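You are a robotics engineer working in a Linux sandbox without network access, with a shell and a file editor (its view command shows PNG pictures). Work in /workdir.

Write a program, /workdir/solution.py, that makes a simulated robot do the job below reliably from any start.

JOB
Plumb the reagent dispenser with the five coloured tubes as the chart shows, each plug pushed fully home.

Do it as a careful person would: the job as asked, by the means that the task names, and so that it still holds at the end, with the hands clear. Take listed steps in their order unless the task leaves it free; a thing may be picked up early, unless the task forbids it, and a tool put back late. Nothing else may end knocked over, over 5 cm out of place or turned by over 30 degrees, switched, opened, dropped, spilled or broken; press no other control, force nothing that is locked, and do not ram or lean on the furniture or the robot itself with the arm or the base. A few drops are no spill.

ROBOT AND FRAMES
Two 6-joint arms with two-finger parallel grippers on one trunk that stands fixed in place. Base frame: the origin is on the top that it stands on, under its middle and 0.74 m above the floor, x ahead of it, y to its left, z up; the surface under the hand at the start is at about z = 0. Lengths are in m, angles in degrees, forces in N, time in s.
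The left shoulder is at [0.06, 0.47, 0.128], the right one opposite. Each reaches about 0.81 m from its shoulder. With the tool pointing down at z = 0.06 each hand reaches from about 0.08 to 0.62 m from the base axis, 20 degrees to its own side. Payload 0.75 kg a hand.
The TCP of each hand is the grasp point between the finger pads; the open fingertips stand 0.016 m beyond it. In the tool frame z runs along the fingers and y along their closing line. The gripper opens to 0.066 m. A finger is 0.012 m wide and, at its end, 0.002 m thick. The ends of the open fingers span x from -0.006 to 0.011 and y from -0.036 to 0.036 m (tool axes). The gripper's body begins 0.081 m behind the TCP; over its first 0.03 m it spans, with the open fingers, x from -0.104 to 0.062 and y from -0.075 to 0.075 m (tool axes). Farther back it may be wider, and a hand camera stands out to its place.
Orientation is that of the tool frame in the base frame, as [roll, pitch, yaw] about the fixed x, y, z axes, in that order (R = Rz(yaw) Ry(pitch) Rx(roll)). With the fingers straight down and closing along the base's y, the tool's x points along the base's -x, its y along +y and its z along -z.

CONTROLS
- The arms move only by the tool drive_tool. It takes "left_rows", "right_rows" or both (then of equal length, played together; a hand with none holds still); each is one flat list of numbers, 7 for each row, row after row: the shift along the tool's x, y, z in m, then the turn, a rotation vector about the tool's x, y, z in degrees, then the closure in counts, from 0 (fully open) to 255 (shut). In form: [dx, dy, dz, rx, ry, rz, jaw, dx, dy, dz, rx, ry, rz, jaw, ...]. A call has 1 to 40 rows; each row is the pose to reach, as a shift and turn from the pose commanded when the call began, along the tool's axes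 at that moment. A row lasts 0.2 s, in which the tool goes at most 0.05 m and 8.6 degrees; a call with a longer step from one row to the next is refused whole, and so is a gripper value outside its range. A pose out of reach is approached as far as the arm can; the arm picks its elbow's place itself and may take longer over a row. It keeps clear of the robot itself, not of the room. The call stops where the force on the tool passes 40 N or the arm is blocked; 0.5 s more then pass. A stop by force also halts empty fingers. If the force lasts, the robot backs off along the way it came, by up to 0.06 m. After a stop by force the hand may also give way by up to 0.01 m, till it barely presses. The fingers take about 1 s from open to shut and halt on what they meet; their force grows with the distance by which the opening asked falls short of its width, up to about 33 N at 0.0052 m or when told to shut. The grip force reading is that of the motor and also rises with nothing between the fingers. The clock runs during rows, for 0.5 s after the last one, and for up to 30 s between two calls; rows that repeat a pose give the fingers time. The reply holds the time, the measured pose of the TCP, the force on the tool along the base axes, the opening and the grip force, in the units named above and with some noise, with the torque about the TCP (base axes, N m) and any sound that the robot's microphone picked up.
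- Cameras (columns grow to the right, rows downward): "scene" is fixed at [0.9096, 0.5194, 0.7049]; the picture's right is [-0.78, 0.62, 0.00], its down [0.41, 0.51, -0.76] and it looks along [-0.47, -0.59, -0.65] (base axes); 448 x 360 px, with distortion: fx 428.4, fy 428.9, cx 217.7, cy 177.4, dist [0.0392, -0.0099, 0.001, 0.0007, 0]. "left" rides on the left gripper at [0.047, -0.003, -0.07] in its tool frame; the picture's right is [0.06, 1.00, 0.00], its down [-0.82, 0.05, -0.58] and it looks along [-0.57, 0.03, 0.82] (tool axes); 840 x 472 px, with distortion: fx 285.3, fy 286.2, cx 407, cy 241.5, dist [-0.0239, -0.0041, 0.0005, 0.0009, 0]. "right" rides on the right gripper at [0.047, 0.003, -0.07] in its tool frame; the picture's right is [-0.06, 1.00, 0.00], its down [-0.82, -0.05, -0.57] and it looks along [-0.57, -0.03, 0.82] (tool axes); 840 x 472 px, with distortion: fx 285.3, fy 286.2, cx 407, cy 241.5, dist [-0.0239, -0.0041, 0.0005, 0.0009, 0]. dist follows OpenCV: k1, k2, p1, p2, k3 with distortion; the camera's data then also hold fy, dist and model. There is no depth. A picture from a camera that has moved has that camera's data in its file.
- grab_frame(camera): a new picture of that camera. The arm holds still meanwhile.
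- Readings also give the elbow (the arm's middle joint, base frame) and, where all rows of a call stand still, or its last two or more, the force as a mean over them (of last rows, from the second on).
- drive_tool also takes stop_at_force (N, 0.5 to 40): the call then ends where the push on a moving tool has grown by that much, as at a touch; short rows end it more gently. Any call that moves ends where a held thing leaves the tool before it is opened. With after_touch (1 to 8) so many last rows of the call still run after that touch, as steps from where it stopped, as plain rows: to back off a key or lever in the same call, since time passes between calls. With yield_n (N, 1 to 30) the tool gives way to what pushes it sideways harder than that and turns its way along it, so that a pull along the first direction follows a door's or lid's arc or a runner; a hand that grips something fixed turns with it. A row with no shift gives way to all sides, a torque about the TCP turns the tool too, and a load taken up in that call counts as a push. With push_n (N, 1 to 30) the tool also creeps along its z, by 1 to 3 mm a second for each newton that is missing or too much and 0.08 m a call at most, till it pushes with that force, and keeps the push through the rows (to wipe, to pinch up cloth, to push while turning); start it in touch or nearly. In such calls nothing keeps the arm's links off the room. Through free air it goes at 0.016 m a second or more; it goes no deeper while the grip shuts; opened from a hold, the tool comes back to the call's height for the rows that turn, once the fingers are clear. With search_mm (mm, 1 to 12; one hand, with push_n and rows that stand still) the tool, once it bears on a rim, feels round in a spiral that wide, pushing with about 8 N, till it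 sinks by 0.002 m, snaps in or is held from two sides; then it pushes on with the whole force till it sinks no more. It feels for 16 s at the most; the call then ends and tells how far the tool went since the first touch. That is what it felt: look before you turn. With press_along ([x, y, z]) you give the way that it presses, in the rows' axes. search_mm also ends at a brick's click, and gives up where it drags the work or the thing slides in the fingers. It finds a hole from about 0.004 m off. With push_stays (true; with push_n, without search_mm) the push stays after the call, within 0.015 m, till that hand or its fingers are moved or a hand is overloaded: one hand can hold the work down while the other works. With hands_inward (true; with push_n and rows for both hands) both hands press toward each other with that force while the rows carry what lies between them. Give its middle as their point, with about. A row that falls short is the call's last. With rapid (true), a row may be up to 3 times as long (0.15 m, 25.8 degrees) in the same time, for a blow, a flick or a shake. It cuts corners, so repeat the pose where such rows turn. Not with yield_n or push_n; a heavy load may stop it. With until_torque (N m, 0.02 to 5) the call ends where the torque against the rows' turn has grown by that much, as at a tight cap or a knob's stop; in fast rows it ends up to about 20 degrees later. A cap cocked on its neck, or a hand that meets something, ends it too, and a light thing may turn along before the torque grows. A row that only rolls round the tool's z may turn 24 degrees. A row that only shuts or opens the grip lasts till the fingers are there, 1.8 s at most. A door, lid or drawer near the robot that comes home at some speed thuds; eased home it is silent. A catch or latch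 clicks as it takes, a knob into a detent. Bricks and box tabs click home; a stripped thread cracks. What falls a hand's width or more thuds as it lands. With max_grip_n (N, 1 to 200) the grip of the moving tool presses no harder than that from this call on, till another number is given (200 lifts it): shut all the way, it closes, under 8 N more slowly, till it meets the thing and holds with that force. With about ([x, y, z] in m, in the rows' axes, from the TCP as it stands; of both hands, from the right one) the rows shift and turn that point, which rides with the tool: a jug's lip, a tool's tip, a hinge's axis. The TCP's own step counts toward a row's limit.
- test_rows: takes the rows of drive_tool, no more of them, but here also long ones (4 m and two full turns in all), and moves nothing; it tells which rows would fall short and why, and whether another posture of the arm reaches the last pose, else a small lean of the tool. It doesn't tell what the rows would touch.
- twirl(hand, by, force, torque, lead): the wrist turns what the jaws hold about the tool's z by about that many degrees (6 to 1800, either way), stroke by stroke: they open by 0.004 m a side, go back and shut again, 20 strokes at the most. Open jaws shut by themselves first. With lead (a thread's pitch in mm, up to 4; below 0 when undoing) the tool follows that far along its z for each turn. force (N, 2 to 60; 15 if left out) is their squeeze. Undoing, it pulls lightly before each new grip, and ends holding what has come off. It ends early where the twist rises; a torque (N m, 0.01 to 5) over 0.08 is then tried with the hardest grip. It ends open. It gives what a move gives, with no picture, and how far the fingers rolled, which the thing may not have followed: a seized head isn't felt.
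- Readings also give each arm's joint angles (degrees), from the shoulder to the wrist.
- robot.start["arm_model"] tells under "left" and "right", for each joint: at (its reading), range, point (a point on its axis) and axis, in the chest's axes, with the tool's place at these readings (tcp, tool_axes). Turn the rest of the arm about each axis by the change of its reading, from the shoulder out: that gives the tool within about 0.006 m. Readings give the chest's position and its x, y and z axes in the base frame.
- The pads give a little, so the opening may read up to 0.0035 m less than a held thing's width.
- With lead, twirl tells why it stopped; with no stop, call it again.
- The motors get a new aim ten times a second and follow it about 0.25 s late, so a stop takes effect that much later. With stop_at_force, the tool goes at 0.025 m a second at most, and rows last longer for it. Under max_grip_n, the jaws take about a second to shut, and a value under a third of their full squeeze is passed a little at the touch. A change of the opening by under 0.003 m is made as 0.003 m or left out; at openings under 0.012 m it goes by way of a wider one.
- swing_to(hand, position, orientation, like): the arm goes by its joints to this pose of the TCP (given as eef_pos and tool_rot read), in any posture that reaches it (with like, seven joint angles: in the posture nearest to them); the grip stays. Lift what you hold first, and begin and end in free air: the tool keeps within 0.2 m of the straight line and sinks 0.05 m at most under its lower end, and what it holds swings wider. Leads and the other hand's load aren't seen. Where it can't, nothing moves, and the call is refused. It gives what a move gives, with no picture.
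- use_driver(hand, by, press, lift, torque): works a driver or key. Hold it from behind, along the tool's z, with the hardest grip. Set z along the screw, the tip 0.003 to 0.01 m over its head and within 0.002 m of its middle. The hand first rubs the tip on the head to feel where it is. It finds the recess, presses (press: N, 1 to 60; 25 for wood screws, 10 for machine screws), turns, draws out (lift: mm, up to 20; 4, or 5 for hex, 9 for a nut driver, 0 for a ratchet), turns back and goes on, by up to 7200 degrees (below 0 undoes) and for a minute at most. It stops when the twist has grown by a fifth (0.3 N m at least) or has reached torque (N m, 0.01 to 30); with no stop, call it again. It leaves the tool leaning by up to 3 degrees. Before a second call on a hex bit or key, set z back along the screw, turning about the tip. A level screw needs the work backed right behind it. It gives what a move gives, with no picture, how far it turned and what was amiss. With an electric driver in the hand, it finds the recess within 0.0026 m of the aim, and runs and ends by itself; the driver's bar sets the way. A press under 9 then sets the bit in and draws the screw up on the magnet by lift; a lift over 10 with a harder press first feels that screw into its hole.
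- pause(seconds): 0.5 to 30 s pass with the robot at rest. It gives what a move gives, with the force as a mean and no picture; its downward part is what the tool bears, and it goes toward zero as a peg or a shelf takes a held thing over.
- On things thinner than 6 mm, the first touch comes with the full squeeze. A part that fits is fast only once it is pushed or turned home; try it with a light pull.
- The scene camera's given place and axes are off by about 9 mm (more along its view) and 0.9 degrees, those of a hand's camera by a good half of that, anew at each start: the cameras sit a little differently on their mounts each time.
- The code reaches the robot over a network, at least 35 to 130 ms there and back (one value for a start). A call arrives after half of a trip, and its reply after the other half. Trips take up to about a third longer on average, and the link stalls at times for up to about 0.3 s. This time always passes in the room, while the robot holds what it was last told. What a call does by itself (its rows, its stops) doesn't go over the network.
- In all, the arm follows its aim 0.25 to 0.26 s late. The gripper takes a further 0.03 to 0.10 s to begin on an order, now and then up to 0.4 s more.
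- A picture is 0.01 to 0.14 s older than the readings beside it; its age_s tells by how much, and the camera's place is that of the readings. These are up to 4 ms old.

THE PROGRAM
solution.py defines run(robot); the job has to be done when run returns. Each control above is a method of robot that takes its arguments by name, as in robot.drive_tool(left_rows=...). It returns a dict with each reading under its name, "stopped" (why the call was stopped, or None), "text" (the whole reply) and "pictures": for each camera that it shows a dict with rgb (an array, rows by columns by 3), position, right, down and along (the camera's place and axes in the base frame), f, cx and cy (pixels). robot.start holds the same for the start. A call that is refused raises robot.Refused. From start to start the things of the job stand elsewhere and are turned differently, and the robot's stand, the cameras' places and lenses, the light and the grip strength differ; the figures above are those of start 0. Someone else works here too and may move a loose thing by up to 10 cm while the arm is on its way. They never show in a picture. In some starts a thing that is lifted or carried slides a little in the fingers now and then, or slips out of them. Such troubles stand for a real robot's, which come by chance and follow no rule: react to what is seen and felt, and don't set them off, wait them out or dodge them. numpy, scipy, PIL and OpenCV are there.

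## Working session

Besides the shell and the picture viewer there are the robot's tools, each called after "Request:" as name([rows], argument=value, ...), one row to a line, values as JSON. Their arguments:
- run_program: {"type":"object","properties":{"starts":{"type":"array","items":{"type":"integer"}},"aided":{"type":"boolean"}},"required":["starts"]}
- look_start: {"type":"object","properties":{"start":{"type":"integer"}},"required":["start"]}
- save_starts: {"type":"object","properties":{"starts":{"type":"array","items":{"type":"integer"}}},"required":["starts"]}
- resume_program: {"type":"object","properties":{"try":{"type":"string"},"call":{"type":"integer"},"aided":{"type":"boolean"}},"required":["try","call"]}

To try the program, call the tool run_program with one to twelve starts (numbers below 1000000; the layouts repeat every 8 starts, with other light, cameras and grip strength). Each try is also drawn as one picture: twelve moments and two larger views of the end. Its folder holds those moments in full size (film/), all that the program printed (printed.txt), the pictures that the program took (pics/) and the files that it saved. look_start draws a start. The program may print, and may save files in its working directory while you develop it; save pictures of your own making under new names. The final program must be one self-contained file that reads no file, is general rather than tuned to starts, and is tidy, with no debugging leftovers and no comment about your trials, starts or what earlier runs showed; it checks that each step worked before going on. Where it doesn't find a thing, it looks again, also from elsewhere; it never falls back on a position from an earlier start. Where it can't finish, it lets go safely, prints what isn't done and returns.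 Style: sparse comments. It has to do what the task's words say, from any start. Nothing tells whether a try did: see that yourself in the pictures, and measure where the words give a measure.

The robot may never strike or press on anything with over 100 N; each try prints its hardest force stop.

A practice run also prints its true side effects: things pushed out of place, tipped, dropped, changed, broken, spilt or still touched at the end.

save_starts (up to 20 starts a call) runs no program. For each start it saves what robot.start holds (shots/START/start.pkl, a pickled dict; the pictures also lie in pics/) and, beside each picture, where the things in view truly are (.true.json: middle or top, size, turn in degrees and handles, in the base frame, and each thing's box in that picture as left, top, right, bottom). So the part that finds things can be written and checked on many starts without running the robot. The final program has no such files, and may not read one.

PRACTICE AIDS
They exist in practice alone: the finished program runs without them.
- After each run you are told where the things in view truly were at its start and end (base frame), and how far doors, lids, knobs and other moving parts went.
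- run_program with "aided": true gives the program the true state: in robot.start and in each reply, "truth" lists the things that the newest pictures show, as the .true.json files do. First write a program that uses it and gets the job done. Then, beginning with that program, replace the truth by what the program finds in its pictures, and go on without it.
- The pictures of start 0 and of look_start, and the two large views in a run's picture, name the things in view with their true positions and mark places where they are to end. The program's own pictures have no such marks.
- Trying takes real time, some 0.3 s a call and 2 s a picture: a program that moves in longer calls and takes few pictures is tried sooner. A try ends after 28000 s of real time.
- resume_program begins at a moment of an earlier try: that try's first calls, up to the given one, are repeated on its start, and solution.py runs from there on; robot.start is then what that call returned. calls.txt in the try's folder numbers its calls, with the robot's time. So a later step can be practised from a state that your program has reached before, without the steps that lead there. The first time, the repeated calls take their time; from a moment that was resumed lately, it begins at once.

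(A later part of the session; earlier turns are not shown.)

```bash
    return Pose(-0.0015 * UP - R @ PAD, R)


class Planner:
    def __init__(self, room):
        self.room, self.arms = room, room.arms

    def ease(self, arm, tools, gap, solids=None):
        """How much room the arm has with the tool in these poses, in metres; nearness to a joint's limit counts as less."""
        q = arm.chain.solve(tools)
        ease = 0.002 * arm.chain.slack(q).clip(-10, 10)
        able = ease > 0
        if able.any():
            ease[able] = np.minimum(ease[able], self.room.free(arm, q[able], solids, gap=gap, tips=False))
        return ease

    def seat_ease(self, arm, port, grasp, solids):
        """For each of HEADINGS, the room that the arm has while it pushes a plug into the port."""
        seats = seat_frame(port, HEADINGS) @ grasp
        return np.min([self.ease(arm, seats.shifted(h * UP), 0.02, solids) for h in (-0.001, 0.04)], 0)

    def best_seat(self, arm, port, grasp, partner, near=None):
        """The plug's frame in the port that suits the arm best, and the room it then has; `partner` is the tube's other port."""
        seats = seat_frame(port, HEADINGS)
        ease = self.seat_ease(arm, port, grasp, self.room.solids(set(self.room.plugged) - {port} | {partner}))
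        q = arm.chain.solve(seats @ grasp)
        cost = 6 * np.exp(-ease / 0.005) + np.exp(-arm.chain.slack(q) / 15) + 0.5 * level(HEADINGS) @ unit(mouth(partner) - mouth(port))
        best = np.argmin(cost + np.nan_to_num(norm(q - (q if near is None else near))) / 200)
        return seats[best], ease[best]

    def suits(self, arm, grasp, port, partner):
        """Whether a plug that is held like this can be pushed into the port."""
        pad = grasp.out(PAD)
        return (38 < angle(grasp.R[:, 2], UP) < 68 and grasp.R[1, 1] > 0.9 and abs(pad[0]) < 0.006 and -0.01 < pad[2] < 0.005
                and self.best_seat(arm, port, grasp, partner)[1] > 0)

    def schedule(self, wanted):
        """Orders the tubes and shares out their ports so that the hands have most room: a list of (colour, {arm: port})."""
        bare = {(arm, port): self.seat_ease(arm, port, grasp_pose(), self.room.solids(())) for arm in self.arms for port in PORTS}
        beside = {(arm, port, other): self.seat_ease(arm, port, grasp_pose(), stem(other))
                  for arm, port in bare for other in PORTS if 0 < abs(PORTS[other][0] - PORTS[port][0]) < 0.12}

        def cost(arm, port, taken):
            ease = np.min([bare[arm, port]] + [beside.get((arm, port, other), bare[arm, port]) for other in taken], 0).max()
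            return np.exp(-ease / 0.004)

        plans = {frozenset(): (0.0, [])}
        for count in range(len(COLOURS)):
            for done, (sum_so_far, steps) in [item for item in plans.items() if len(item[0]) == count]:
                taken = [port for colour in done for port in wanted[colour]]
                for colour, (a, b), flip in itertools.product(COLOURS, (self.arms, self.arms[::-1]), (1, -1)):
                    first, second = wanted[colour][::flip]
                    crossed = (a.side == "left") == (PORTS[first][0] < PORTS[second][0])
                    total = sum_so_far + cost(a, first, taken) + cost(b, second, taken + [first]) + 0.1 * crossed + first.startswith("bottle")
                    if colour not in done and total < plans.get(done | {colour}, (np.inf,))[0]:
                        plans[done | {colour}] = (total, steps + [(colour, {a: first, b: second})])
        return plans[frozenset(COLOURS)][1]

    def grasps(self, arm, plug, others=(), near=None):
        """The arm's ways to take the plug, the best first: cost, the plug's frame, and the tool in it."""
        if plug.lying:
            g = grid(lean=(LEAN, 47, 60, 70, 80, 90, 105, 120), flip=(0, 180), yaw=(0, -12, 12, -24, 24), roll=(0,))
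        else:
            g = grid(lean=(LEAN, 47, 60, 70, 90, 115), flip=(0, 180), yaw=(0,), roll=np.arange(0, 360, 10))
        frames = plug_frame(plug.frame.p, plug.axis) @ Pose(np.zeros((len(g["roll"]), 3)), rz(g["roll"]))
        grasps = grasp_pose(g["lean"], g["flip"], g["yaw"])
        tools = frames @ grasps
        ease = np.minimum(self.ease(arm, tools, 0.03), self.ease(arm, tools.back(0.05), 0.03))
        able = np.nonzero(ease > 0.001)[0]
        q = arm.chain.solve(tools[able])
        ease[able] = np.minimum(ease[able], self.room.apart(arm, q, gap=0.03))
        cost = np.abs(g["lean"] - LEAN) / 10 + g["flip"] / 60 + np.abs(g["yaw"]) / 12 + 4 * np.exp(-ease / 0.005) + 30 * plug.clutter
        cost[able] += 2 * np.exp(-self.room.free(arm, q, others, gap=0.028).clip(0) / 0.003) + norm(q - (q if near is None else near)) / 100
        cost[able] -= 20 * self.room.free(arm, q, self.room.arches()).clip(None, 0)
        return [(cost[k], frames[k], grasps[k]) for k in np.argsort(cost) if ease[k] > 0.001]

    def catch_costs(self, arm, place, near):
        """The tool's poses for taking a plug that hangs straight down at the place, and what speaks against each."""
        tools = plug_frame(place + 0 * level(HEADINGS), 0 * level(HEADINGS) - UP, level(HEADINGS)) @ grasp_pose()
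        q = np.nan_to_num(arm.chain.solve(tools))
        cost = 6 * np.exp(-self.ease(arm, tools, 0.03).clip(-0.002) / 0.007) + norm(q - near).clip(0, 200) / 100
        cost -= 20 * self.room.free(arm, q, self.room.arches()).clip(None, 0)
        return tools, ndimage.uniform_filter1d(cost, 5, mode="wrap")

    def hanging_holds(self, holder, rotations, offsets, middle, near):
        """Poses for the holder's tool with the places where the free plug then hangs, the best first.

        With the tool in one of the `rotations`, the free plug hangs at that one's offset from it. The other hand
        has to take it, in a posture like `near`; the tube is then to go to `middle`.
        """
        catcher = self.room.other(holder)
        g = grid(x=(0.11, 0.14, 0.17), y=np.arange(-0.24, 0.25, 0.03), z=(0.07, 0.1, 0.13))
        places = np.c_[g["x"], g["y"], g["z"]]
        catching = np.array([self.catch_costs(catcher, place, near)[1].min() for place in places])
        catching += np.abs(g["y"] - middle[1]) / 0.15 + g["z"] / 0.2 + 0.3 * self.room.random.random(len(places))
        holds = []
        for k in np.argsort(catching)[:60]:
            tools = Pose(places[k] - offsets, rotations)
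            q = holder.chain.solve(tools)
            cost = 6 * np.exp(-holder.chain.slack(q).clip(-20) / 8) + np.nan_to_num(norm(q - holder.q)) / 200
            best = np.argmin(cost)
            if holder.chain.slack(q[best]) > 0:
                holds.append((cost[best] + catching[k], tools[best], places[k]))
        return [hold[1:] for hold in sorted(holds, key=lambda hold: hold[0])]

    def waiting_postures(self, arm, port, partner, busy, tether):
        """Where the arm may wait near its port, while the other one in the `busy` postures plugs in the tube's other end."""
        seat, _ = self.best_seat(arm, port, arm.grasp, partner, arm.q)
        g = grid(x=np.arange(-0.12, 0.19, 0.03), y=np.arange(-0.15, 0.16, 0.03), z=(0.03, 0.06, 0.1, 0.14), yaw=(0, -30, 30))
        shifts = np.c_[g["x"], g["y"], g["z"]]
        tools = Pose(seat.p + shifts, rz(g["yaw"]) @ seat.R) @ arm.grasp
        q = arm.chain.solve(tools)
        able = (self.ease(arm, tools, 0.015) > 0.015) & (norm(arm.tail(q) - seat_frame(partner, 0).out(TAIL)) < tether - 0.03)
        q, cost = q[able], (norm(shifts) / 0.05 + np.abs(g["yaw"]) / 60)[able]
        apart = np.min([self.room.apart(arm, q, theirs) for theirs in busy], 0)
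        cost += 4 * np.exp(-apart / 0.01) - 20 * self.room.free(arm, q, self.room.arches()).clip(None, 0)
        return [q[k] for k in np.argsort(cost) if apart[k] > 0.005]

    def resting_postures(self, arm):
        """Postures in which the held plug is just over the open table, the nearest first."""
        g = grid(x=(0.09, 0.12, 0.15), y=np.arange(-0.3, 0.31, 0.04), z=(0.015, 0.05), yaw=np.arange(0, 360, 20), dip=(0, 45))
        tools = plug_frame(np.c_[g["x"], g["y"], g["z"]], (rz(g["yaw"]) @ ry(g["dip"]))[..., 0]) @ arm.grasp
        able = self.ease(arm, tools, 0.03) > 0.004
        q = arm.chain.solve(tools[able])
        cost = norm(q - arm.q) / 100 + g["z"][able] / 0.04
        return q[np.argsort(cost)][self.room.apart(arm, q[np.argsort(cost)]) > 0.01]
E
rm src/p8_job.py; cat > src/p9_job.py <<'E'


# ---------------------------------------------------------------- the job

PROBES = 0.001 * np.array([(-0.5, 0), (-2, 0), (1.2, 0), (-0.5, 0), (-3.3, 0), (2.6, 0), (-1, 1.5), (-1, -1.5), (0.5, 0)])
FORCES = (8, 11, 14, 17, 20, 23, 26)
HOME = 0.002
PLUG_GAP = (0.0115, 0.0175)


class Tube:
    """What is known of one tube; `ports` tells which arm takes which port, in their order."""

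    def __init__(self, colour, ports, plugs):
        self.colour, self.ports, self.plugs, self.missed = colour, ports, plugs, []
        a, b = (mouth(port) for port in ports.values())
        self.middle = (a + b) / 2
        self.place = plugs[0].frame.p if plugs else self.middle * [0, 1, 0] + [0.14, 0, 0]
        self.length = 0.23 + 0.77 * abs(a[1] - b[1])
        self.tether = self.length - 0.1

    def partner(self, port):
        return next(other for other in self.ports.values() if other != port)

    def arm_for(self, port):
        return next(arm for arm, own in self.ports.items() if own == port)


class Job:
    def __init__(self, robot):
        self.link = Link(robot)
        self.arms = [Arm(self.link, side) for side in SIDES]
        self.room = Room(self.arms)
        self.survey, self.planner = Survey(self.link, self.room), Planner(self.room)
        self.tubes, self.unsure = [], {}

    # ---- taking hold and letting go

    def grab(self, arm, plug):
        expected = arm.tool.inverse() @ plug.frame
        arm.grip(0)
        if not PLUG_GAP[0] < arm.gap < PLUG_GAP[1]:
            raise Trouble("the fingers did not close on the plug")
        arm.held = Plug(plug.colour, plug_frame(expected.p * [1, 0, 1], expected.R[:, 2] * [1, 0, 1], expected.R[:, 0]))

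    def close_in(self, arm, plug, frame, grasp):
        """From a stand-off, homes in on the plug by eye and takes it."""
        for back in (0.05, 0.02):
            arm.settle((frame @ grasp).back(back), 0.002, 1)
            plug = follow_plug(plug, arm.look())
            if plug is None:
                raise Trouble("the plug is no longer where it was")
            frame = plug_frame(plug.frame.p, plug.axis * [1, 1, not plug.lying], frame.R[:, 0])
        arm.settle(frame @ grasp, tries=2)
        self.grab(arm, plug)

    @staticmethod
    def inspect(arm):
        """Measures how the plug sits in the fingers; returns the picture."""
        view, plug = arm.look(), arm.held
        if arm.gap < PLUG_GAP[0]:
            raise Trouble("the plug slipped out of the fingers")
        own = view.at(arm.mount)
        along = plug.frame.p + np.array([0, -2, 2, -4, 4, -6, 6, -9, 9])[:, None] * 0.001 * plug.axis
        start = Pose(along[np.argmax(plug_scores(own, plug.colour, along, plug.axis[None], ()))], plug.frame.R)
        arm.held = Plug(plug.colour, refine_any_roll([own], plug.colour, start, 0.002, (5, 5, 20)).frame)
        return view

    def ways_to_pick(self, tube, plugs, port):
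        ways = []
        for arm, plug in itertools.product(self.arms, plugs):
            others = [Post((0, 0), BODY_RADIUS, (-0.012, 0.02), p.frame) for p in plugs if p is not plug]
            missed = sum(norm(plug.frame.p - place) < 0.01 for place in tube.missed)
            for cost, frame, grasp in self.planner.grasps(arm, plug, others)[:8]:
                if port is None or self.planner.suits(arm, grasp, port, tube.partner(port)):
                    ways.append((cost + missed * (2 + 2 * self.room.random.random()), arm, plug, frame, grasp))
        return sorted(ways, key=lambda way: way[0])

    def pick(self, tube, port=None):
        """Takes a loose plug of the tube; given a port, only in a way that lets the hand plug it in there."""
        known, tube.plugs, ways = tube.plugs, [], []
        for plugs in itertools.chain([known], self.survey.search(tube.colour, tube.place)):
            ways = self.ways_to_pick(tube, plugs, port)
            if ways or (port and plugs):
                break
        for _, arm, plug, frame, grasp in ways[:3]:
            self.survey.park(self.room.other(arm))
            path = self.room.route({arm: arm.chain.solve((frame @ grasp).back(0.05))})
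            if path is not None:
                tube.place = plug.frame.p
                tube.missed.append(plug.frame.p)
                arm.grip(0.029)
                follow([arm], path)
                self.close_in(arm, plug, frame, grasp)
                tube.missed.pop()
                arm.slide(arm.tool.back(0.02).shifted(0.02 * UP))
                self.inspect(arm)
                return
        raise Trouble("no loose plug within reach")

    def reins(self, tube, arm):
        """A test for paths of the arm that keeps the tube slack, where its other end is fixed or held."""
        other = self.room.other(arm)
        ends = [seat_frame(port, 0).out(TAIL) for port in self.seated(tube)] + ([other.tail(other.q)] if other.held else [])
        if not ends:
            return None
        most = max(tube.tether - 0.015, norm(arm.tail(arm.q) - ends[0]) + 0.004)
        return lambda paths: most - norm(arm.tail(paths[arm]) - ends[0])

    def lay_down(self, tube, arm):
        reins = self.reins(tube, arm)
        postures = self.planner.resting_postures(arm)
        for q in postures[reins({arm: postures}) > 0.01][:5] if reins else postures[:5]:
            path = self.room.route({arm: q}, leeway=reins, effort=150)
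            if path is not None:
                follow([arm], path, 0.025)
                break
        tube.place = arm.tool.p * [1, 1, 0]
        self.let_go(arm)

    @staticmethod
    def let_go(arm):
        arm.grip(0.027)
        arm.slide(arm.tool.back(0.035), 0.012)

    # ---- getting the second plug into the other hand

    def hoist(self, holder, goal):
        """Rises to the goal's height as steeply as it can, so that the tube is not dragged over the others."""
        shoulder = holder.chain.shoulder.p
        for part in (0, 0.25, 0.5, 0.75):
            place = goal.p + (1 - part) * (holder.tool.p - goal.p) * [1, 1, 0]
            q = holder.chain.solve(Pose(place, rz(heading(place - shoulder) - heading(goal.p - shoulder)) @ goal.R))
            path = self.room.route({holder: q}, 0.03, effort=0) if holder.chain.slack(q) > 0 and norm(place - goal.p) > 0.05 else None
            if path is not None:
                follow([holder], path, 0.025)
                return

    def present(self, tube, holder, rotations, offsets, near):
        """Holds the tube so that its free plug hangs where the other hand can get at it; returns that place."""
        for tool, place in self.planner.hanging_holds(holder, rotations, offsets, tube.middle, near)[:6]:
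            q = holder.chain.solve(tool)
            if self.room.route({holder: q}, 0.03) is not None:
                if tool.p[2] > holder.tool.p[2] + 0.08:
                    self.hoist(holder, tool)
                self.room.go({holder: q}, 0.025, margin=0.03)
                return place
        raise Trouble("no room to let the tube hang")

    def dangle(self, tube, holder, near):
        g = grid(yaw=np.arange(-120, 121, 15), pitch=(-15, 0, 15, 30, 50), roll=np.arange(0, 360, 30))
        rotations = rz(g["yaw"]) @ ry(90 + g["pitch"]) @ rz(g["roll"])
        rotations = rotations[(rotations @ holder.held.axis)[:, 2] > -0.05]
        axes = rotations @ holder.held.axis
        bend = np.radians(angle(axes, UP))[:, None] / 2
        hang = (0.15 * (1 - np.cos(bend)) - tube.length) * UP - 0.11 * np.sin(bend) * level(heading(axes))
        return self.present(tube, holder, rotations, rotations @ holder.held.frame.p + hang, near)

    def spot_hanging(self, tube, catcher, place, near):
        """The plug that hangs near this place."""
        top = self.room.other(catcher).tool.p[2]
        tools, cost = self.planner.catch_costs(catcher, place, near)
        best = tools[np.argmin(cost)]
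        facing, views = heading(best.R[:, 2]), []
        self.room.hanging = [Post(place[:2], 0.05, (0, top))]
        for wide in (40, 45, 60, 90, 180):
            postures = self.room.viewpoints(catcher, place, (0.2, 0.27), (20, 55), (facing - wide, facing + wide), 4000, catcher.chain.solve(best))
            eyes = [view.pose.p for view in views] + [9 * UP]
            view = self.survey.view(catcher, postures[cdist((catcher.chain.tool(postures) @ catcher.mount).p, eyes).min(1) > 0.07])
            if view is not None:
                views = views[-2:] + [view]
                for plug in self.survey.plugs_in(views, tube.colour) if views[1:] else []:
                    if norm((plug.frame.p - place)[:2]) < 0.2 and plug.frame.p[2] < top - 0.08:
                        self.room.hanging = []
                        return plug
        raise Trouble("the free plug was not found")

    def catch(self, tube, holder):
        catcher = self.room.other(holder)
        port = tube.ports[catcher]
        near = catcher.chain.solve(self.planner.best_seat(catcher, port, grasp_pose(), tube.partner(port))[0] @ grasp_pose())
        self.survey.park(catcher)
        place = tube.place = self.dangle(tube, holder, near)
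        for good in (3.5, 6, np.inf):
            plug = self.spot_hanging(tube, catcher, place, near)
            ways = self.planner.grasps(catcher, plug, near=near)
            if ways and ways[0][0] < good and not plug.lying:
                break
            turns = rz(np.arange(-45, 46, 15))
            offset = plug.frame.p - holder.tool.p - 0.03 * UP * (plug.frame.p[2] < 0.03)
            self.survey.park(catcher)
            place = self.present(tube, holder, turns @ holder.tool.R, turns @ offset, near)
        else:
            raise Trouble("the free plug is out of reach")
        _, frame, grasp = ways[0]
        self.room.hanging = [Post(plug.frame.p[:2], 0.01, (0, plug.frame.p[2] + 0.1))]
        catcher.grip(0.036)
        self.room.go({catcher: catcher.chain.solve((frame @ grasp).back(0.05))})
        self.room.hanging = []
        self.close_in(catcher, plug, frame, grasp)
        for arm in self.arms:
            self.inspect(arm)
        tube.tether = norm(holder.tail(holder.q) - catcher.tail(catcher.q))

    # ---- plugging in

    def carry(self, tube):
        """Takes the first arm's plug over its port, while the other hand follows with its own as near as it may."""
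        (first, port), (second, later) = tube.ports.items()
        seat, _ = self.planner.best_seat(first, port, first.grasp, later, first.q)
        hover = (seat @ first.grasp).shifted(HOVER * UP)
        busy = first.chain.solve(Pose([hover.p + 0.02 * UP, hover.p - HOVER * UP, hover.back(0.06).p], [hover.R] * 3))

        def reins(paths):
            return tube.tether + 0.004 - norm(first.tail(paths[first]) - second.tail(paths[second]))

        for q in self.planner.waiting_postures(second, later, port, busy, tube.tether)[:5]:
            path = self.room.route({first: busy[0], second: q}, leeway=reins)
            if path is not None:
                follow([first, second], path, 0.025)
                return seat
        raise Trouble("no clear way to the ports")

    def follow_on(self, tube, arm, port):
        """Takes the second plug of a tube over its port."""
        seat, _ = self.planner.best_seat(arm, port, arm.grasp, tube.partner(port), arm.q)
        self.room.go({arm: arm.chain.solve((seat @ arm.grasp).shifted((HOVER + 0.02) * UP))}, 0.025, leeway=self.reins(tube, arm))
        return seat

    def locate(self, arm, port):
        """What has to be put before the arm's poses to make them true near this port."""
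        view = self.inspect(arm)
        body = Post((0, 0), BODY_RADIUS + 0.001, (-0.02, BODY_HALF + 0.001))
        nose = Post((0, 0), NOSE.radius + 0.001, (0, NOSE.z[1] + 0.001))
        fit = sight_port(view, port, self.room.plugged, [part.placed(arm.tool @ arm.held.frame) for part in (body, nose)])
        return fit.frame @ view.pose.inverse()

    def align(self, arm, port, seat):
        """Brings the plug's nose over the bore by eye; returns the seat as the arm's own readings have it."""
        goal = seat
        for _ in range(4):
            arm.settle((goal @ arm.grasp).shifted(HOVER * UP), 0.001, 2)
            goal = self.locate(arm, port).inverse() @ seat
            miss = arm.tool.step_to((goal @ arm.grasp).shifted(HOVER * UP))
            if norm(miss[:3]) < 0.0035 and norm(miss[3:]) < np.radians(4):
                return goal
        raise Trouble(f"the plug could not be lined up with {port}")

    @staticmethod
    def height(arm, goal):
        return (arm.tool @ arm.held.frame).p[2] - goal.p[2]

    def find_bore(self, arm, port, seat):
        """Feels for the bore with light pushes till the nose is in it; returns the seat as the arm's own readings have it."""
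        goal = seat
        for attempt, (ahead, aside) in enumerate(PROBES):
            if attempt % 3 == 0:
                goal = self.align(arm, port, seat)
            home = (goal @ arm.grasp).shifted(goal.R @ [-ahead, aside, 0])
            arm.settle(home.shifted(0.013 * UP), 0.0007, 2)
            arm.press(home.shifted(0.01 * UP), 1)
            arm.press(home.shifted(0.0085 * UP), 4)
            if 0.0082 < self.height(arm, goal) < 0.0102:
                arm.press(home.shifted(0.0075 * UP), 7)
            if self.height(arm, goal) < 0.0082:
                return goal
        raise Trouble(f"the bore of {port} was not found")

    def insert(self, tube, arm, port, seat):
        self.link.heard, tube.place = "", mouth(port) * [0, 1, 0] + [0.06, 0, 0]
        try:
            goal = self.find_bore(arm, port, seat)
        except Trouble:
            arm.slide(arm.tool.shifted(0.02 * UP))
            raise
        self.room.plugged[port], self.unsure[port] = tube.colour, arm
        self.push_home(arm, port, goal)

    def push_home(self, arm, port, goal):
        """Pushes harder and harder till the plug snaps home, lets go and checks by eye."""
        home = goal @ arm.grasp
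        home = home.shifted((arm.tool.p - home.p) * [1, 1, 0])
        try:
            for force in FORCES:
                if "snap" not in self.link.heard:
                    arm.press(home.shifted(max(self.height(arm, goal) - 0.003, -0.001) * UP), force)
            arm.press(arm.tool, 0)
        finally:
            self.let_go(arm)
        height, _ = self.examine(arm, port)
        if not ("snap" in self.link.heard if height is None else height < HOME):
            raise Trouble(f"the plug in {port} is not home")
        del self.unsure[port]

    def examine(self, arm, port):
        """How far the plug in the port is from home (None if unseen), and the correction for the arm's poses."""
        view = arm.look()
        true = view.at(sight_port(view, port, self.room.plugged, []).frame)
        return standing_height(true, port, self.room.plugged[port]), true.pose @ view.pose.inverse()

    def retake(self, tube, arm, port):
        """Grips the plug that is in the port; returns its seat as the arm's own readings have it."""
        seat, _ = self.planner.best_seat(arm, port, grasp_pose(), tube.partner(port), arm.q)
        if not self.room.other(arm).held:
            self.survey.park(self.room.other(arm))
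        arm.grip(0.027)
        self.room.go({arm: arm.chain.solve((seat @ grasp_pose()).back(0.04))})
        height, correction = self.examine(arm, port)
        goal = correction.inverse() @ seat
        plug = Plug(tube.colour, goal.shifted(max(height or 0, 0) * UP))
        arm.settle((plug.frame @ grasp_pose()).back(0.015), 0.002, 1)
        arm.settle(plug.frame @ grasp_pose(), tries=2)
        try:
            self.grab(arm, plug)
        except Trouble:
            if height is None and arm.gap < PLUG_GAP[0]:
                self.forget(port)
            self.let_go(arm)
            raise
        self.link.heard = ""
        return goal

    def forget(self, port):
        del self.room.plugged[port]
        self.unsure.pop(port, None)

    def unplug(self, tube, arm, port):
        goal = self.retake(tube, arm, port)
        self.unsure[port], start = arm, arm.tool
        for force in FORCES:
            arm.press(start.shifted((self.height(arm, goal) + 0.003) * UP), -force)
            if self.height(arm, goal) > 0.008:
                break
        else:
            self.let_go(arm)
            raise Trouble(f"the plug in {port} does not come out")
        self.forget(port)
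        arm.slide(start.shifted(0.035 * UP), 0.01)
        self.inspect(arm)

    # ---- the course of the work

    def seated(self, tube):
        return [port for port in tube.ports.values() if port in self.room.plugged]

    def holders(self):
        return [arm for arm in self.arms if arm.held]

    def done(self, tube):
        return all(port in self.room.plugged and port not in self.unsure for port in tube.ports.values())

    def advance(self, tube, stuck):
        """Does the next step for the tube from whatever state it is in; when `stuck` there, goes a step back instead."""
        seated, holders = self.seated(tube), self.holders()
        unsure = [port for port in seated if port in self.unsure]
        if unsure:
            arm, port = self.unsure[unsure[0]], unsure[0]
            if stuck:
                self.unplug(tube, arm, port)
            else:
                self.push_home(arm, port, self.retake(tube, arm, port))
        elif seated and holders:
            arm, port = holders[0], tube.partner(seated[0])
            self.survey.park(self.room.other(arm))
            if stuck:
                self.lay_down(tube, arm)
            else:
                self.insert(tube, arm, port, self.follow_on(tube, arm, port))
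        elif seated:
            if stuck:
                self.unplug(tube, tube.arm_for(seated[0]), seated[0])
            else:
                self.pick(tube, tube.partner(seated[0]))
        elif len(holders) == 2:
            unfit = [arm for arm, port in tube.ports.items() if not self.planner.suits(arm, arm.grasp, port, tube.partner(port))]
            if unfit or stuck:
                self.lay_down(tube, max(unfit or holders, key=lambda arm: arm.tool.p[2]))
            else:
                self.insert(tube, *next(iter(tube.ports.items())), self.carry(tube))
        elif holders:
            if stuck:
                self.lay_down(tube, holders[0])
            else:
                self.catch(tube, holders[0])
        else:
            self.pick(tube)

    def recover(self):
        """Notes which hands have lost their plugs, and opens them."""
        self.room.hanging = []
        for arm in self.arms:
            if arm.jaw == 255 and not (arm.held and arm.gap > PLUG_GAP[0]):
                with contextlib.suppress(Trouble):
                    arm.grip(0.029)

    def plumb(self, tube):
        failures = collections.Counter()
        for _ in range(24):
            if self.done(tube):
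                break
            state = len(self.seated(tube)), len(self.holders()), len(self.unsure)
            stuck = failures[state] >= 2
            try:
                self.advance(tube, stuck)
                failures[state] = 0
            except Trouble as trouble:
                print(f"{tube.colour} tube: {trouble}")
                failures[state] = 0 if stuck else failures[state] + 1
                self.recover()
        self.clear_hands(tube)

    def clear_hands(self, tube):
        for arm in self.holders():
            try:
                self.lay_down(tube, arm)
            except Trouble:
                with contextlib.suppress(Trouble):
                    arm.grip(0.029)
        for arm in self.arms + self.arms:
            with contextlib.suppress(Trouble):
                self.survey.park(arm)

    def check_ports(self):
        """Looks whether every plug is still in its port, and marks as unsure those that aren't seen there."""
        unseen, views = dict(self.room.plugged), []
        tries = collections.Counter()
        while pending := [port for port in unseen if tries[port] < 3]:
            tries[pending[0]] += 1
            view = self.survey.look_at(mouth(pending[0]), views[-2:])
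            if view is not None:
                views = views[-1:] + [view]
                for port in pending:
                    seat = seat_frame(port, 0).p
                    if norm(seat - view.pose.p) < 0.35 and plug_scores(view, unseen[port], seat + NEARBY, -UP[None]).max() > 0.4:
                        del unseen[port]
        for tube, port in itertools.product(self.tubes, unseen):
            if port in tube.ports.values():
                self.unsure[port] = tube.arm_for(port)

    def prepare(self):
        for last in (False, False, True):
            try:
                wanted = self.survey.begin()
                break
            except Trouble:
                if last:
                    raise
        self.tubes = [Tube(colour, ports, self.survey.plugs[colour]) for colour, ports in self.planner.schedule(wanted)]

    def work(self):
        self.prepare()
        for _ in range(3):
            for tube in self.tubes:
                if not self.done(tube):
                    self.plumb(tube)
            self.check_ports()
            if all(self.done(tube) for tube in self.tubes):
                return


NEARBY = 0.002 * np.array([(0, 0, 0), (1, 0, 0), (-1, 0, 0), (0, 1, 0), (0, -1, 0), (0, 0, 1)])


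def run(robot):
    job = Job(robot)
    try:
        job.work()
    except Trouble as trouble:
        print(f"Stopped: {trouble}")
    for tube in job.tubes[:1]:
        job.clear_hands(tube)
    missing = [colour for colour in COLOURS if not any(tube.colour == colour and job.done(tube) for tube in job.tubes)]
    print(f"Not plumbed: {', '.join(missing)}" if missing else "All five tubes are plumbed.")
E
cat > dev/spy.py <<'E'
from rec import *
import re
VERB=[1]
def truth(job,col):
    return [((np.array(t['centre'])-Rec.F).round(3).tolist(),t['yaw'],t['tilt']) for t in job.link.readings.get('truth',[]) if t['name']==col+' plug']
def P_(*a,**k): print(*a,**k,file=Rec.log,flush=True)
def spy():
    Rec.ims=[]; Rec.log=open('log.txt','w'); Rec.presses=[]
    if hasattr(Job,'_spied'): return
    Job._spied=1
    f0=core.follow_plug; i0=Job.inspect; s0=Job.spot_hanging; l0=Job.locate; p0=core.sight_port; h0=core.standing_height; pr0=Arm.press; a0=Job.advance
    def follow_plug(plug,view):
        r=f0(plug,view)
        if r is None: Rec.ims.append(label(crop(view,plug.frame.p,[plug.frame],100,2),f'lost {view.n}')); return r
        P_(' follow',view.n,(plug.frame.step_to(r.frame)*D6).round(1),'tilt',round(angle(r.axis,-UP))); return r
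    def inspect(arm):
        h=arm.held.frame; v=i0(arm); g=arm.grasp; P_(' held',arm.side[0],v.n,'gap',arm.gap,'pad',(g.out(PAD)*1e3).round(1),'lean',angle(g.R[:,2],UP).round(1),'chg',(h.step_to(arm.held.frame)*D6).round(1))
        return v
    def spot(self,tube,c,place,near):
        p=s0(self,tube,c,place,near); o=self.room.other(c); H=o.tool@o.held.frame; w=self.planner.grasps(c,p,near=near)
        P_(' hanging want',place.round(3),'at',p.frame.p.round(3),'held',o.side[0],H.p.round(3),H.R[:,2].round(2),'tilt',round(angle(p.axis,-UP)),'cost',w and round(w[0][0],1))
        return p
    def sight_port(view,port,plugged,screens):
        f=p0(view,port,plugged,screens); Rec.last=(view,f,screens,plugged); return f
    def locate(self,arm,port):
        fix=l0(self,arm,port); v,f,sc,pl=Rec.last; P=fix@arm.tool@arm.held.frame; tip=P.out(NOSE.z[1]*UP)-mouth(port); d=level(heading(f.frame.R[:,2]))
        P_(' port',port,'hd',round(heading(P.R[:,2]-fix.R@arm.tool.R[:,2])),'fix',(v.pose.step_to(f.frame)*D6).round(1),f.found,round(f.share,2),'tip',(np.array([tip@d,tip@np.cross(UP,d),tip[2]])*1e3).round(1),'tilt',angle(P.R[:,2],-UP).round(1))
        w=v.at(f.frame); im=canvas(w,3)
        for g in dispenser_edges(w.pose.p,pl,[s.placed(fix) for s in sc]): dots(im,w,g.points,(0,255,0),3)
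        for g in plug_edges(P.into(w.pose.p),arm.held.colour,True): dots(im,w,P.out(g.points),(255,0,255),3)
        u=(w.project(mouth(port)+.008*UP)*3).astype(int).clip(0,[2500,1400]); Rec.ims.append(label(cv2.copyMakeBorder(im,300,300,300,300,0)[u[1]+100:u[1]+500,u[0]+100:u[0]+500][::-1,::-1].copy(),f'{port} {v.n}'))
        return fix
    def standing_height(view,port,colour):
        r=h0(view,port,colour); P_(' home',port,view.n,r and round(r*1e3,1)); Rec.homes.append(r and round(r*1e3,1))
        if r is None or r>.0015: Rec.ims.append(label(crop(view,mouth(port),[seat_frame(port,0)],100,2)[::-1,::-1].copy(),f'home {view.n}'))
        return r
    def press(self,pose,force):
        n=len(self.link.heard); pr0(self,pose,force); P=self.tool@self.held.frame; port=min(PORTS,key=lambda p:abs(PORTS[p][0]-P.p[1])); P_(f' [{force}N',round((P.p[2]-seat_frame(port,0).p[2])*1e3,1),self.link.heard[n+7:]+']',end='')
        if force==1: Rec.presses.append(port)
    def advance(self,tube,stuck):
        check(self); P_(f'\n## call {Rec.calls} t={self.link.readings["time"]:.0f} cpu={time.process_time()-Rec.t0:.0f}',tube.colour,'seated',self.seated(tube),'held',[a.side[0] for a in self.holders()],'unsure',list(self.unsure),'STUCK'*stuck)
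        try: a0(self,tube,stuck)
        except Trouble as e:
            P_('\n TROUBLE',Rec.calls,e,truth(self,tube.colour),[l.split(', in ')[-1] for l in traceback.format_exc().splitlines() if 'src/p' in l]); print(f'@{Rec.calls}',end=' '); raise
    Rec.homes=[]
    core.standing_height=standing_height; Arm.press=press; Job.advance=advance
    core.follow_plug=follow_plug; Job.inspect=staticmethod(inspect); Job.spot_hanging=spot; Job.locate=locate; core.sight_port=sight_port
def label(im,t): cv2.putText(im,t,(4,24),0,.8,(0,255,255),2); return im
def frame_of(shot): return np.array([.125,.05,0]) if shot%8 in(1,6,7) else np.array([.375,0,0])
def resume(robot,d,n):
    shot=int(d.split('start')[1]); patch(robot,f'/workdir/runs/{d}/start.pkl',n); spy(); link=Link(robot); job=load(f'/workdir/runs/{d}/state{n}.pkl',link); Rec.F=frame_of(shot); return job
def fresh(robot):
    pickle.dump(dict(robot.start),open('start.pkl','wb')); patch(robot); spy(); Rec.F=frame_of(int(os.getcwd().split('start')[1]))
def finish(cols=6,s=.6):
    if Rec.ims: mont.mont(Rec.ims[-30:],'m.png',cols,s)
    import collections; print('calls',Rec.calls,'cpu',round(time.process_time()-Rec.t0),'pecks',list(collections.Counter(Rec.presses).values()),'homes',[float(h) if h is not None else h for h in Rec.homes])
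class Dummy:
    def __init__(s,r): s.readings=r; s.heard=''
def off(d,n):
    d=glob.glob(f'/workdir/runs/{d}*')[0]; r=pickle.load(open(f'{d}/read{n}.pkl','rb')); return load(f'{d}/state{n}.pkl',Dummy(r))
def check(job):
    fv=[a.finger_views for a in job.arms]
    for a in job.arms: a.finger_views=[None]*4
    save(job); pickle.dump({k:v for k,v in job.link.readings.items() if k!='pictures'},open(f'read{Rec.calls}.pkl','wb'))
    for a,f in zip(job.arms,fv): a.finger_views=f
def brief(r,a):
    s=a.side; return f"t={r['time']} stop={r['stopped']} F={r[s+'_wrist_force']} w={r[s+'_width']} "+' '.join(l for l in r['text'].split('\n') if not l.startswith(('left','right','chest','time')))
E
python - <<'E'
s=open('/workdir/dev/rec.py').read()
s=s.replace("z=pickle.load(open(f'/workdir/shots/{shot}/start.pkl','rb'));","z=pickle.load(open(shot,'rb')); pickle.dump(z,open('start.pkl','wb'));")
open('/workdir/dev/rec.py','w').write(s)
E
cat > dev/full.py <<'E'
from spy import *
def run(robot):
    fresh(robot)
    try: core.run(robot)
    except Exception: print(traceback.format_exc()[-900:])
    finish()
E
echo "import sys; sys.path.insert(0,'/workdir/dev')
from full import run" > solution.py; cd dev; python -c "import spy"
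```

```text
(no output)
```

Request:
run_program(starts=[3,1], aided=true)

```text
start 3: the program ran to its end; ended at 1696 s after 1011 calls; force stops 0; side effects: none; picture: runs/029_start3/film.png
truly, at the start (base frame, m): red tube middle [0.484, -0.176, 0.003]; red plug middle [0.508, -0.055, 0.007], turned -81.0 degrees; red plug middle [0.472, -0.053, 0.007], turned -81.0 degrees; yellow tube middle [0.495, 0.207, 0.003]; yellow plug middle [0.494, 0.086, 0.007], turned -153.0 degrees; yellow plug middle [0.461, 0.099, 0.007], turned -173.0 degrees; blue tube middle [0.544, 0.256, 0.003]; blue plug middle [0.559, 0.169, 0.007], turned -88.0 degrees; blue plug middle [0.523, 0.17, 0.007], turned -88.0 degrees; green tube middle [0.566, 0.011, 0.003]; green plug middle [0.582, -0.072, 0.007], turned -90.0 degrees; green plug middle [0.546, -0.07, 0.007], turned -81.0 degrees; orange tube middle [0.564, -0.338, 0.003]; orange plug middle [0.567, -0.25, 0.007], turned -74.0 degrees; orange plug middle [0.532, -0.256, 0.007], turned -77.0 degrees; tubing chart middle [0.188, 0.148, 0.133], turned 89.0 degrees
truly, at the end (base frame, m): red tube middle [0.42, -0.177, 0.09]; red plug middle [0.375, -0.292, 0.129], turned -117.0 degrees; red plug middle [0.375, -0.036, 0.07], turned -160.0 degrees; yellow tube middle [0.406, -0.089, 0.183]; yellow plug middle [0.375, -0.224, 0.129], turned -57.0 degrees; yellow plug middle [0.375, 0.0, 0.07], turned -55.0 degrees; blue tube middle [0.354, -0.116, 0.119]; blue plug middle [0.375, -0.072, 0.07], turned 128.0 degrees; blue plug middle [0.376, -0.157, 0.129], turned 96.0 degrees; green tube middle [0.394, 0.075, 0.081]; green plug middle [0.375, 0.036, 0.07], turned -4.0 degrees; green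 plug middle [0.378, 0.105, 0.088], turned -87.0 degrees; orange tube middle [0.402, 0.164, 0.127]; orange plug middle [0.375, 0.142, 0.082], turned -96.0 degrees; orange plug middle [0.375, 0.222, 0.116], turned -131.0 degrees; buffer bottle middle [0.375, -0.292, 0.064], turned 93.0 degrees
@280 green tube: a pose is out of reach
@294 green tube: the arm was stopped: stopped in row 1 (right hand): the held thing left the tool; the commanded pose is now the measured one
@391 green tube: the plug in pump IN is not home
@399 green tube: the fingers did not close on the plug
@427 green tube: no loose plug within reach
@434 green tube: no loose plug within reach
@456 green tube: the free plug was not found
@468 green tube: the free plug was not found
@560 blue tube: the fingers did not close on the plug
@578 blue tube: no loose plug within reach
@595 blue tube: the plug is no longer where it was
@608 blue tube: the arm was stopped: stopped in row 19 (left hand): the arm was blocked; the commanded pose is now the measured one
@624 blue tube: the fingers did not close on the plug
@658 blue tube: a pose is out of reach
@771 red tube: the fingers did not close on the plug
@780 red tube: a pose is out of reach
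@786 red tube: no loose plug within reach
@880 red tube: the plug in bottle A is not home
@899 yellow tube: the fingers did not close on the plug
@908 yellow tube: the fingers did not close on the plug
All five tubes are plumbed.
calls 1011 cpu 262 pecks [2, 2, 2, 2, 2, 4, 1, 1, 2, 3] homes [1.4, 0.9, 1.1, 0.7, 1.0, 1.3, 0.8, 0.8, 1.3, None, None, 3.8, 1.1, 0.6, None, 1.9, 1.6, 1.0, None, 3.7, None, 4.0, 4.1, 1.0, None, None, 1.0, 1.4]

start 1: the program ran to its end; ended at 575 s after 370 calls; force stops 0; side effects: none; picture: runs/029_start1/film.png
truly, at the start (base frame, m): red tube middle [0.206, -0.223, 0.004]; red plug middle [0.25, -0.11, 0.007], turned -16.0 degrees; red plug middle [0.219, -0.098, 0.007], turned -13.0 degrees; yellow tube middle [0.262, 0.153, 0.003]; yellow plug middle [0.252, 0.033, 0.007], turned -48.0 degrees; yellow plug middle [0.219, 0.048, 0.007], turned -128.0 degrees; blue tube middle [0.327, 0.291, 0.003]; blue plug middle [0.333, 0.202, 0.007], turned -93.0 degrees; blue plug middle [0.298, 0.207, 0.007], turned -144.0 degrees; green tube middle [0.268, 0.034, 0.003]; green plug middle [0.243, -0.032, 0.007], turned -37.0 degrees; green plug middle [0.207, -0.025, 0.007], turned -123.0 degrees; orange tube middle [0.279, -0.289, 0.003]; orange plug middle [0.322, -0.211, 0.007], turned -96.0 degrees; orange plug middle [0.296, -0.204, 0.007], turned -120.0 degrees; rinse bottle middle [0.125, -0.107, 0.064], turned 90.0 degrees
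truly, at the end (base frame, m): red tube middle [0.167, -0.107, 0.173]; red plug middle [0.125, -0.243, 0.129], turned -118.0 degrees; red plug middle [0.125, 0.014, 0.07], turned -148.0 degrees; yellow tube middle [0.103, -0.084, 0.123]; yellow plug middle [0.125, -0.175, 0.129], turned -69.0 degrees; yellow plug middle [0.125, 0.05, 0.07], turned 171.0 degrees; blue tube middle [0.166, -0.064, 0.137]; blue plug middle [0.125, -0.022, 0.07], turned -144.0 degrees; blue plug middle [0.125, -0.107, 0.129], turned -66.0 degrees; green tube middle [0.111, 0.11, 0.144]; green plug middle [0.125, 0.152, 0.082], turned 15.0 degrees; green plug middle [0.125, 0.086, 0.07], turned -28.0 degrees; orange tube middle [0.12, 0.243, 0.133]; orange plug middle [0.124, 0.272, 0.116], turned -94.0 degrees; orange plug middle [0.125, 0.192, 0.082], turned -71.0 degrees; buffer bottle middle [0.125, -0.243, 0.064], turned 89.0 degrees
All five tubes are plumbed.
calls 370 cpu 88 pecks [1, 1, 1, 1, 1, 1, 1, 1, 1, 1] homes [1.0, 1.2, 0.8, 0.8, 0.7, 1.2, 0.8, 1.1, 1.1, 0.8, 1.6, 1.1]
```

```bash
cd /workdir; sed -n '1,/call 48/p' runs/029_start3/log.txt | grep -v '^$' | awk '/## call 2[0-9][0-9]/{f=1} f' | cut -c1-230 | head -90; grep '##' runs/029_start3/log.txt | head -12
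```

```text
## call 201 t=306 cpu=50 yellow seated ['valve 3'] held ['r'] unsure [] 
 held r 56 gap 0.0146 pad [-0.5 -0.1 -1.3] lean 45.5 chg [-0.   0.   0.  -0.6 -1.7 -0.8]
 port bottle B hd -175 fix [-0.1 -0.9  0.1  0.2 -0.   0.1] 40 0.57 tip [1.  0.4 4.4] tilt 1.9
 [1N 10.2 ] [4N 8.3 ] [7N 6.3 ] [8N 5.1 ] [11N 0.8 snap] [0N 0.9 ] home bottle B 57 1.3
## call 217 t=328 cpu=51 orange seated [] held [] unsure [] 
 follow 58 [-0.1 -0.6 -0.2 -1.7  1.2 -0.9] tilt 90
 follow 59 [-0.  -0.2  0.3  0.  -0.   0.1] tilt 90
 held r 60 gap 0.0146 pad [-0.2 -0.1 -1.1] lean 55.7 chg [ 0.2  0.1  0.  -0.5  2.7  0.3]
## call 227 t=338 cpu=51 orange seated [] held ['r'] unsure [] 
 hanging want [0.11 0.09 0.07] at [0.098 0.075 0.08 ] held r [0.061 0.129 0.336] [-0.72  0.56  0.42] tilt 18 cost 0.8
 follow 63 [-1.5 13.6 10.7 -5.3 -0.3  3.4] tilt 13
 follow 64 [ 0.6  1.4 -3.2 -1.2  0.   5.4] tilt 13
 held l 65 gap 0.0129 pad [-2.4  0.1  3.2] lean 51.1 chg [-2.3 -0.1 -3.6 -0.5 -2.2 -0.5]
 held r 66 gap 0.0146 pad [ 0.  -0.  -1.3] lean 53.4 chg [ 0.1 -0.1  0.3 -0.4 -2.3 -0.3]
## call 245 t=366 cpu=57 orange seated [] held ['l', 'r'] unsure [] 
 held l 67 gap 0.0129 pad [-3.2 -0.   3.1] lean 54.4 chg [ 0.4  0.1 -0.6 -1.   3.2 -1.6]
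 port nozzle hd 81 fix [ 0.7 -0.2 -1.6 -0.2  0.2 -0.3] 22 0.59 tip [-1.5 -0.1  2.4] tilt 3.1
 [1N 11.0 ] [4N 8.1 ] [8N 5.2 ] [11N 1.1 snap] [0N 1.2 ] home nozzle 68 0.8
## call 259 t=386 cpu=58 orange seated ['nozzle'] held ['r'] unsure [] 
 held r 69 gap 0.0146 pad [-0.7 -0.1 -1.3] lean 52.1 chg [ 0.4  0.1 -0.5  1.3 -1.3  0.6]
 port pump OUT hd -95 fix [-0.9 -0.2 -0.7 -0.2 -0.1  0.3] 31 0.56 tip [-0.8  0.7  4.4] tilt 1.1
 [1N 10.6 ] [4N 7.8 ] [8N 5.7 ] [11N 1.4 snap] [0N 1.4 ] home pump OUT 70 0.8
## call 274 t=410 cpu=59 green seated [] held [] unsure [] 
 follow 71 [ 14.2  -1.1   0.5  -1.   -2.3 -24. ] tilt 90
 follow 72 [ 5.5 -3.8  0.  -0.4 -2.7 32.7] tilt 90
 TROUBLE 280 a pose is out of reach [([0.21, -0.072, 0.007], -103.0, 90), ([0.189, -0.07, 0.007], -52.0, 90)] ['advance', 'pick', 'close_in', 'settle', 'slide', 'straight']
## call 280 t=418 cpu=59 green seated [] held [] unsure [] 
 follow 75 [-0.2 -0.9  0.7  0.4 -0.   2.3] tilt 90
 follow 76 [-0.4  0.6  0.2  0.1 -0.4 -0.7] tilt 90
 TROUBLE 294 the arm was stopped: stopped in row 1 (right hand): the held thing left the tool; the commanded pose is now the measured one [([0.216, -0.067, 0.007], -98.0, 90), ([0.194, -0.069, 0.007], -169.0, 90)] ['advance', 'pic
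## call 296 t=442 cpu=61 green seated [] held [] unsure [] STUCK
 follow 79 [-0.4 -1.1  1.6  1.7 -1.9  0.7] tilt 90
 follow 80 [ 0.5  0.4  0.1 -0.1  0.1 -0.7] tilt 90
 held r 81 gap 0.0146 pad [4.5 0.1 3.2] lean 118.8 chg [-4.2 -0.1  1.4  5.1 -2.3 -2.2]
## call 312 t=460 cpu=63 green seated [] held ['r'] unsure [] 
 hanging want [0.11 0.06 0.1 ] at [0.105 0.049 0.125] held r [ 0.111 -0.007  0.346] [ 0.08 -0.97  0.23] tilt 15 cost 0.5
 follow 84 [-3.6 -0.1  2.  -0.6  5.2  8.6] tilt 14
 follow 85 [-0.4  0.4  0.4 -0.2  0.6  0. ] tilt 14
 held l 86 gap 0.0146 pad [-0.5 -0.  -0.7] lean 53.5 chg [ 0.5  0.  -0.2 -0.5  0.7 -0.4]
 held r 87 gap 0.0146 pad [4.3 0.1 3. ] lean 119.5 chg [ 0.1 -0.  -0.3 -0.7  0.7  0.1]
## call 330 t=489 cpu=70 green seated [] held ['l', 'r'] unsure [] 
## call 333 t=497 cpu=71 green seated [] held ['l'] unsure [] 
 hanging want [0.11 0.09 0.1 ] at [0.162 0.091 0.147] held l [0.151 0.151 0.345] [0.57 0.8  0.16] tilt 15 cost 1.1
 follow 90 [-1.6  1.7  0.2  0.9 -2.7  7.9] tilt 14
 follow 91 [-1.4 -1.4  1.   1.1 -1.1 -0.3] tilt 15
 held l 92 gap 0.0146 pad [-0.1 -0.1 -0.9] lean 53.8 chg [-0.1  0.1  0.4 -1.9  0.3 -1. ]
 held r 93 gap 0.0145 pad [-0.5 -0.1 -0.4] lean 52.7 chg [ 0.1  0.1 -0.9  0.1 -0.2 -0.4]
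## call 352 t=538 cpu=79 green seated [] held ['l', 'r'] unsure [] 
 held l 94 gap 0.0146 pad [-0.6 -0.1 -0.4] lean 53.0 chg [-0.1 -0.  -0.6  0.6 -0.8  0.1]
 port valve OUT hd 145 fix [-0.5  0.8 -0.3 -0.3  0.4 -0.4] 38 0.68 tip [-1.2 -0.2  3.9] tilt 0.8
 [1N 11.5 ] [4N 7.8 ] [8N 5.6 ] [11N 1.7 snap] [0N 1.7 ] home valve OUT 95 1.3
## call 366 t=558 cpu=81 green seated ['valve OUT'] held ['r'] unsure [] 
 held r 96 gap 0.0129 pad [ 3.2  0.2 -1.4] lean 51.4 chg [-1.5 -0.3  3.6 19.3 -1.7 13.3]
 port pump IN hd -143 fix [-0.4 -0.4 -0.5 -0.1  0.3  0.1] 32 0.62 tip [ 3.7 -0.6  2.8] tilt 1.5
 held r 97 gap 0.0129 pad [ 3.7  0.2 -1.6] lean 50.7 chg [-0.2  0.   0.5 -0.7 -0.7 -0.2]
 port pump IN hd -145 fix [-0.6 -0.6 -0.4 -0.   0.2  0.1] 33 0.66 tip [1.2 0.1 3.3] tilt 0.4
 [1N 11.0 ] [4N 11.0 ] [1N 10.5 ] [4N 10.2 ] [7N 4.7 ] [8N 4.5 ] [11N 4.0 ] [14N 3.6 ] [17N 3.5 ] [20N 1.8 ] [23N 0.2 ] [26N -0.3 ] [0N -0.5 ] home pump IN 98 None
 TROUBLE 391 the plug in pump IN is not home [([-0.01, 0.074, 0.084], -34.0, 35), ([0.0, 0.036, 0.073], -26.0, 0)] ['advance', 'insert', 'push_home']
## call 391 t=592 cpu=82 green seated ['valve OUT', 'pump IN'] held [] unsure ['pump IN'] 
 home pump IN 99 None
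 TROUBLE 399 the fingers did not close on the plug [([0.023, 0.07, 0.03], -58.0, 14), ([0.0, 0.036, 0.073], -26.0, 0)] ['advance', 'retake', 'grab']
## call 399 t=600 cpu=82 green seated ['valve OUT'] held [] unsure [] 
 TROUBLE 427 no loose plug within reach [([0.023, 0.07, 0.03], -58.0, 14), ([0.0, 0.036, 0.073], -26.0, 0)] ['advance', 'pick']
## call 427 t=653 cpu=96 green seated ['valve OUT'] held [] unsure [] 
 TROUBLE 434 no loose plug within reach [([0.023, 0.07, 0.03], -58.0, 14), ([0.0, 0.036, 0.073], -26.0, 0)] ['advance', 'pick']
## call 434 t=666 cpu=99 green seated ['valve OUT'] held [] unsure [] STUCK
 home valve OUT 113 3.8
 [-8N 30.3 pop] held l 114 gap 0.0145 pad [ 0.3 -0.  -0.5] lean 53.5 chg [-0.   0.  -0.1 -7.8  1.  -6.4]
## call 444 t=682 cpu=100 green seated [] held ['l'] unsure [] 
 TROUBLE 456 the free plug was not found [([0.165, 0.176, 0.343], -54.0, 65), ([0.155, 0.149, 0.343], -38.0, 98)] ['advance', 'catch', 'spot_hanging']
## call 456 t=718 cpu=110 green seated [] held ['l'] unsure [] 
 TROUBLE 468 the free plug was not found [([0.16, 0.176, 0.346], -54.0, 66), ([0.15, 0.149, 0.346], -39.0, 98)] ['advance', 'catch', 'spot_hanging']
## call 468 t=751 cpu=120 green seated [] held ['l'] unsure [] STUCK
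## call 471 t=761 cpu=120 green seated [] held [] unsure [] 
 follow 127 [ 0.7 -0.8  0.5 12.6 -6.1  9.6] tilt 61
 follow 128 [ 0.4  0.3  0.7  0.7 -0.3  0.4] tilt 61
 held l 129 gap 0.0131 pad [-0.9  0.  -1.3] lean 54.6 chg [-0.1  0.  -0.8  2.5  1.5  2.6]
## call 488 t=784 cpu=124 green seated [] held ['l'] unsure [] 
## call 29 t=54 cpu=21 blue seated [] held [] unsure [] 
## call 40 t=72 cpu=21 blue seated [] held ['l'] unsure [] 
## call 63 t=116 cpu=30 blue seated [] held ['l', 'r'] unsure [] 
## call 79 t=136 cpu=31 blue seated ['valve 1'] held ['r'] unsure [] 
## call 97 t=160 cpu=32 red seated [] held [] unsure [] 
## call 107 t=172 cpu=33 red seated [] held ['r'] unsure [] 
## call 125 t=202 cpu=40 red seated [] held ['l', 'r'] unsure [] 
## call 142 t=223 cpu=41 red seated ['valve 2'] held ['r'] unsure [] 
## call 158 t=246 cpu=41 yellow seated [] held [] unsure [] 
## call 169 t=256 cpu=42 yellow seated [] held ['l'] unsure [] 
## call 188 t=286 cpu=49 yellow seated [] held ['l', 'r'] unsure [] 
## call 201 t=306 cpu=50 yellow seated ['valve 3'] held ['r'] unsure [] 
```

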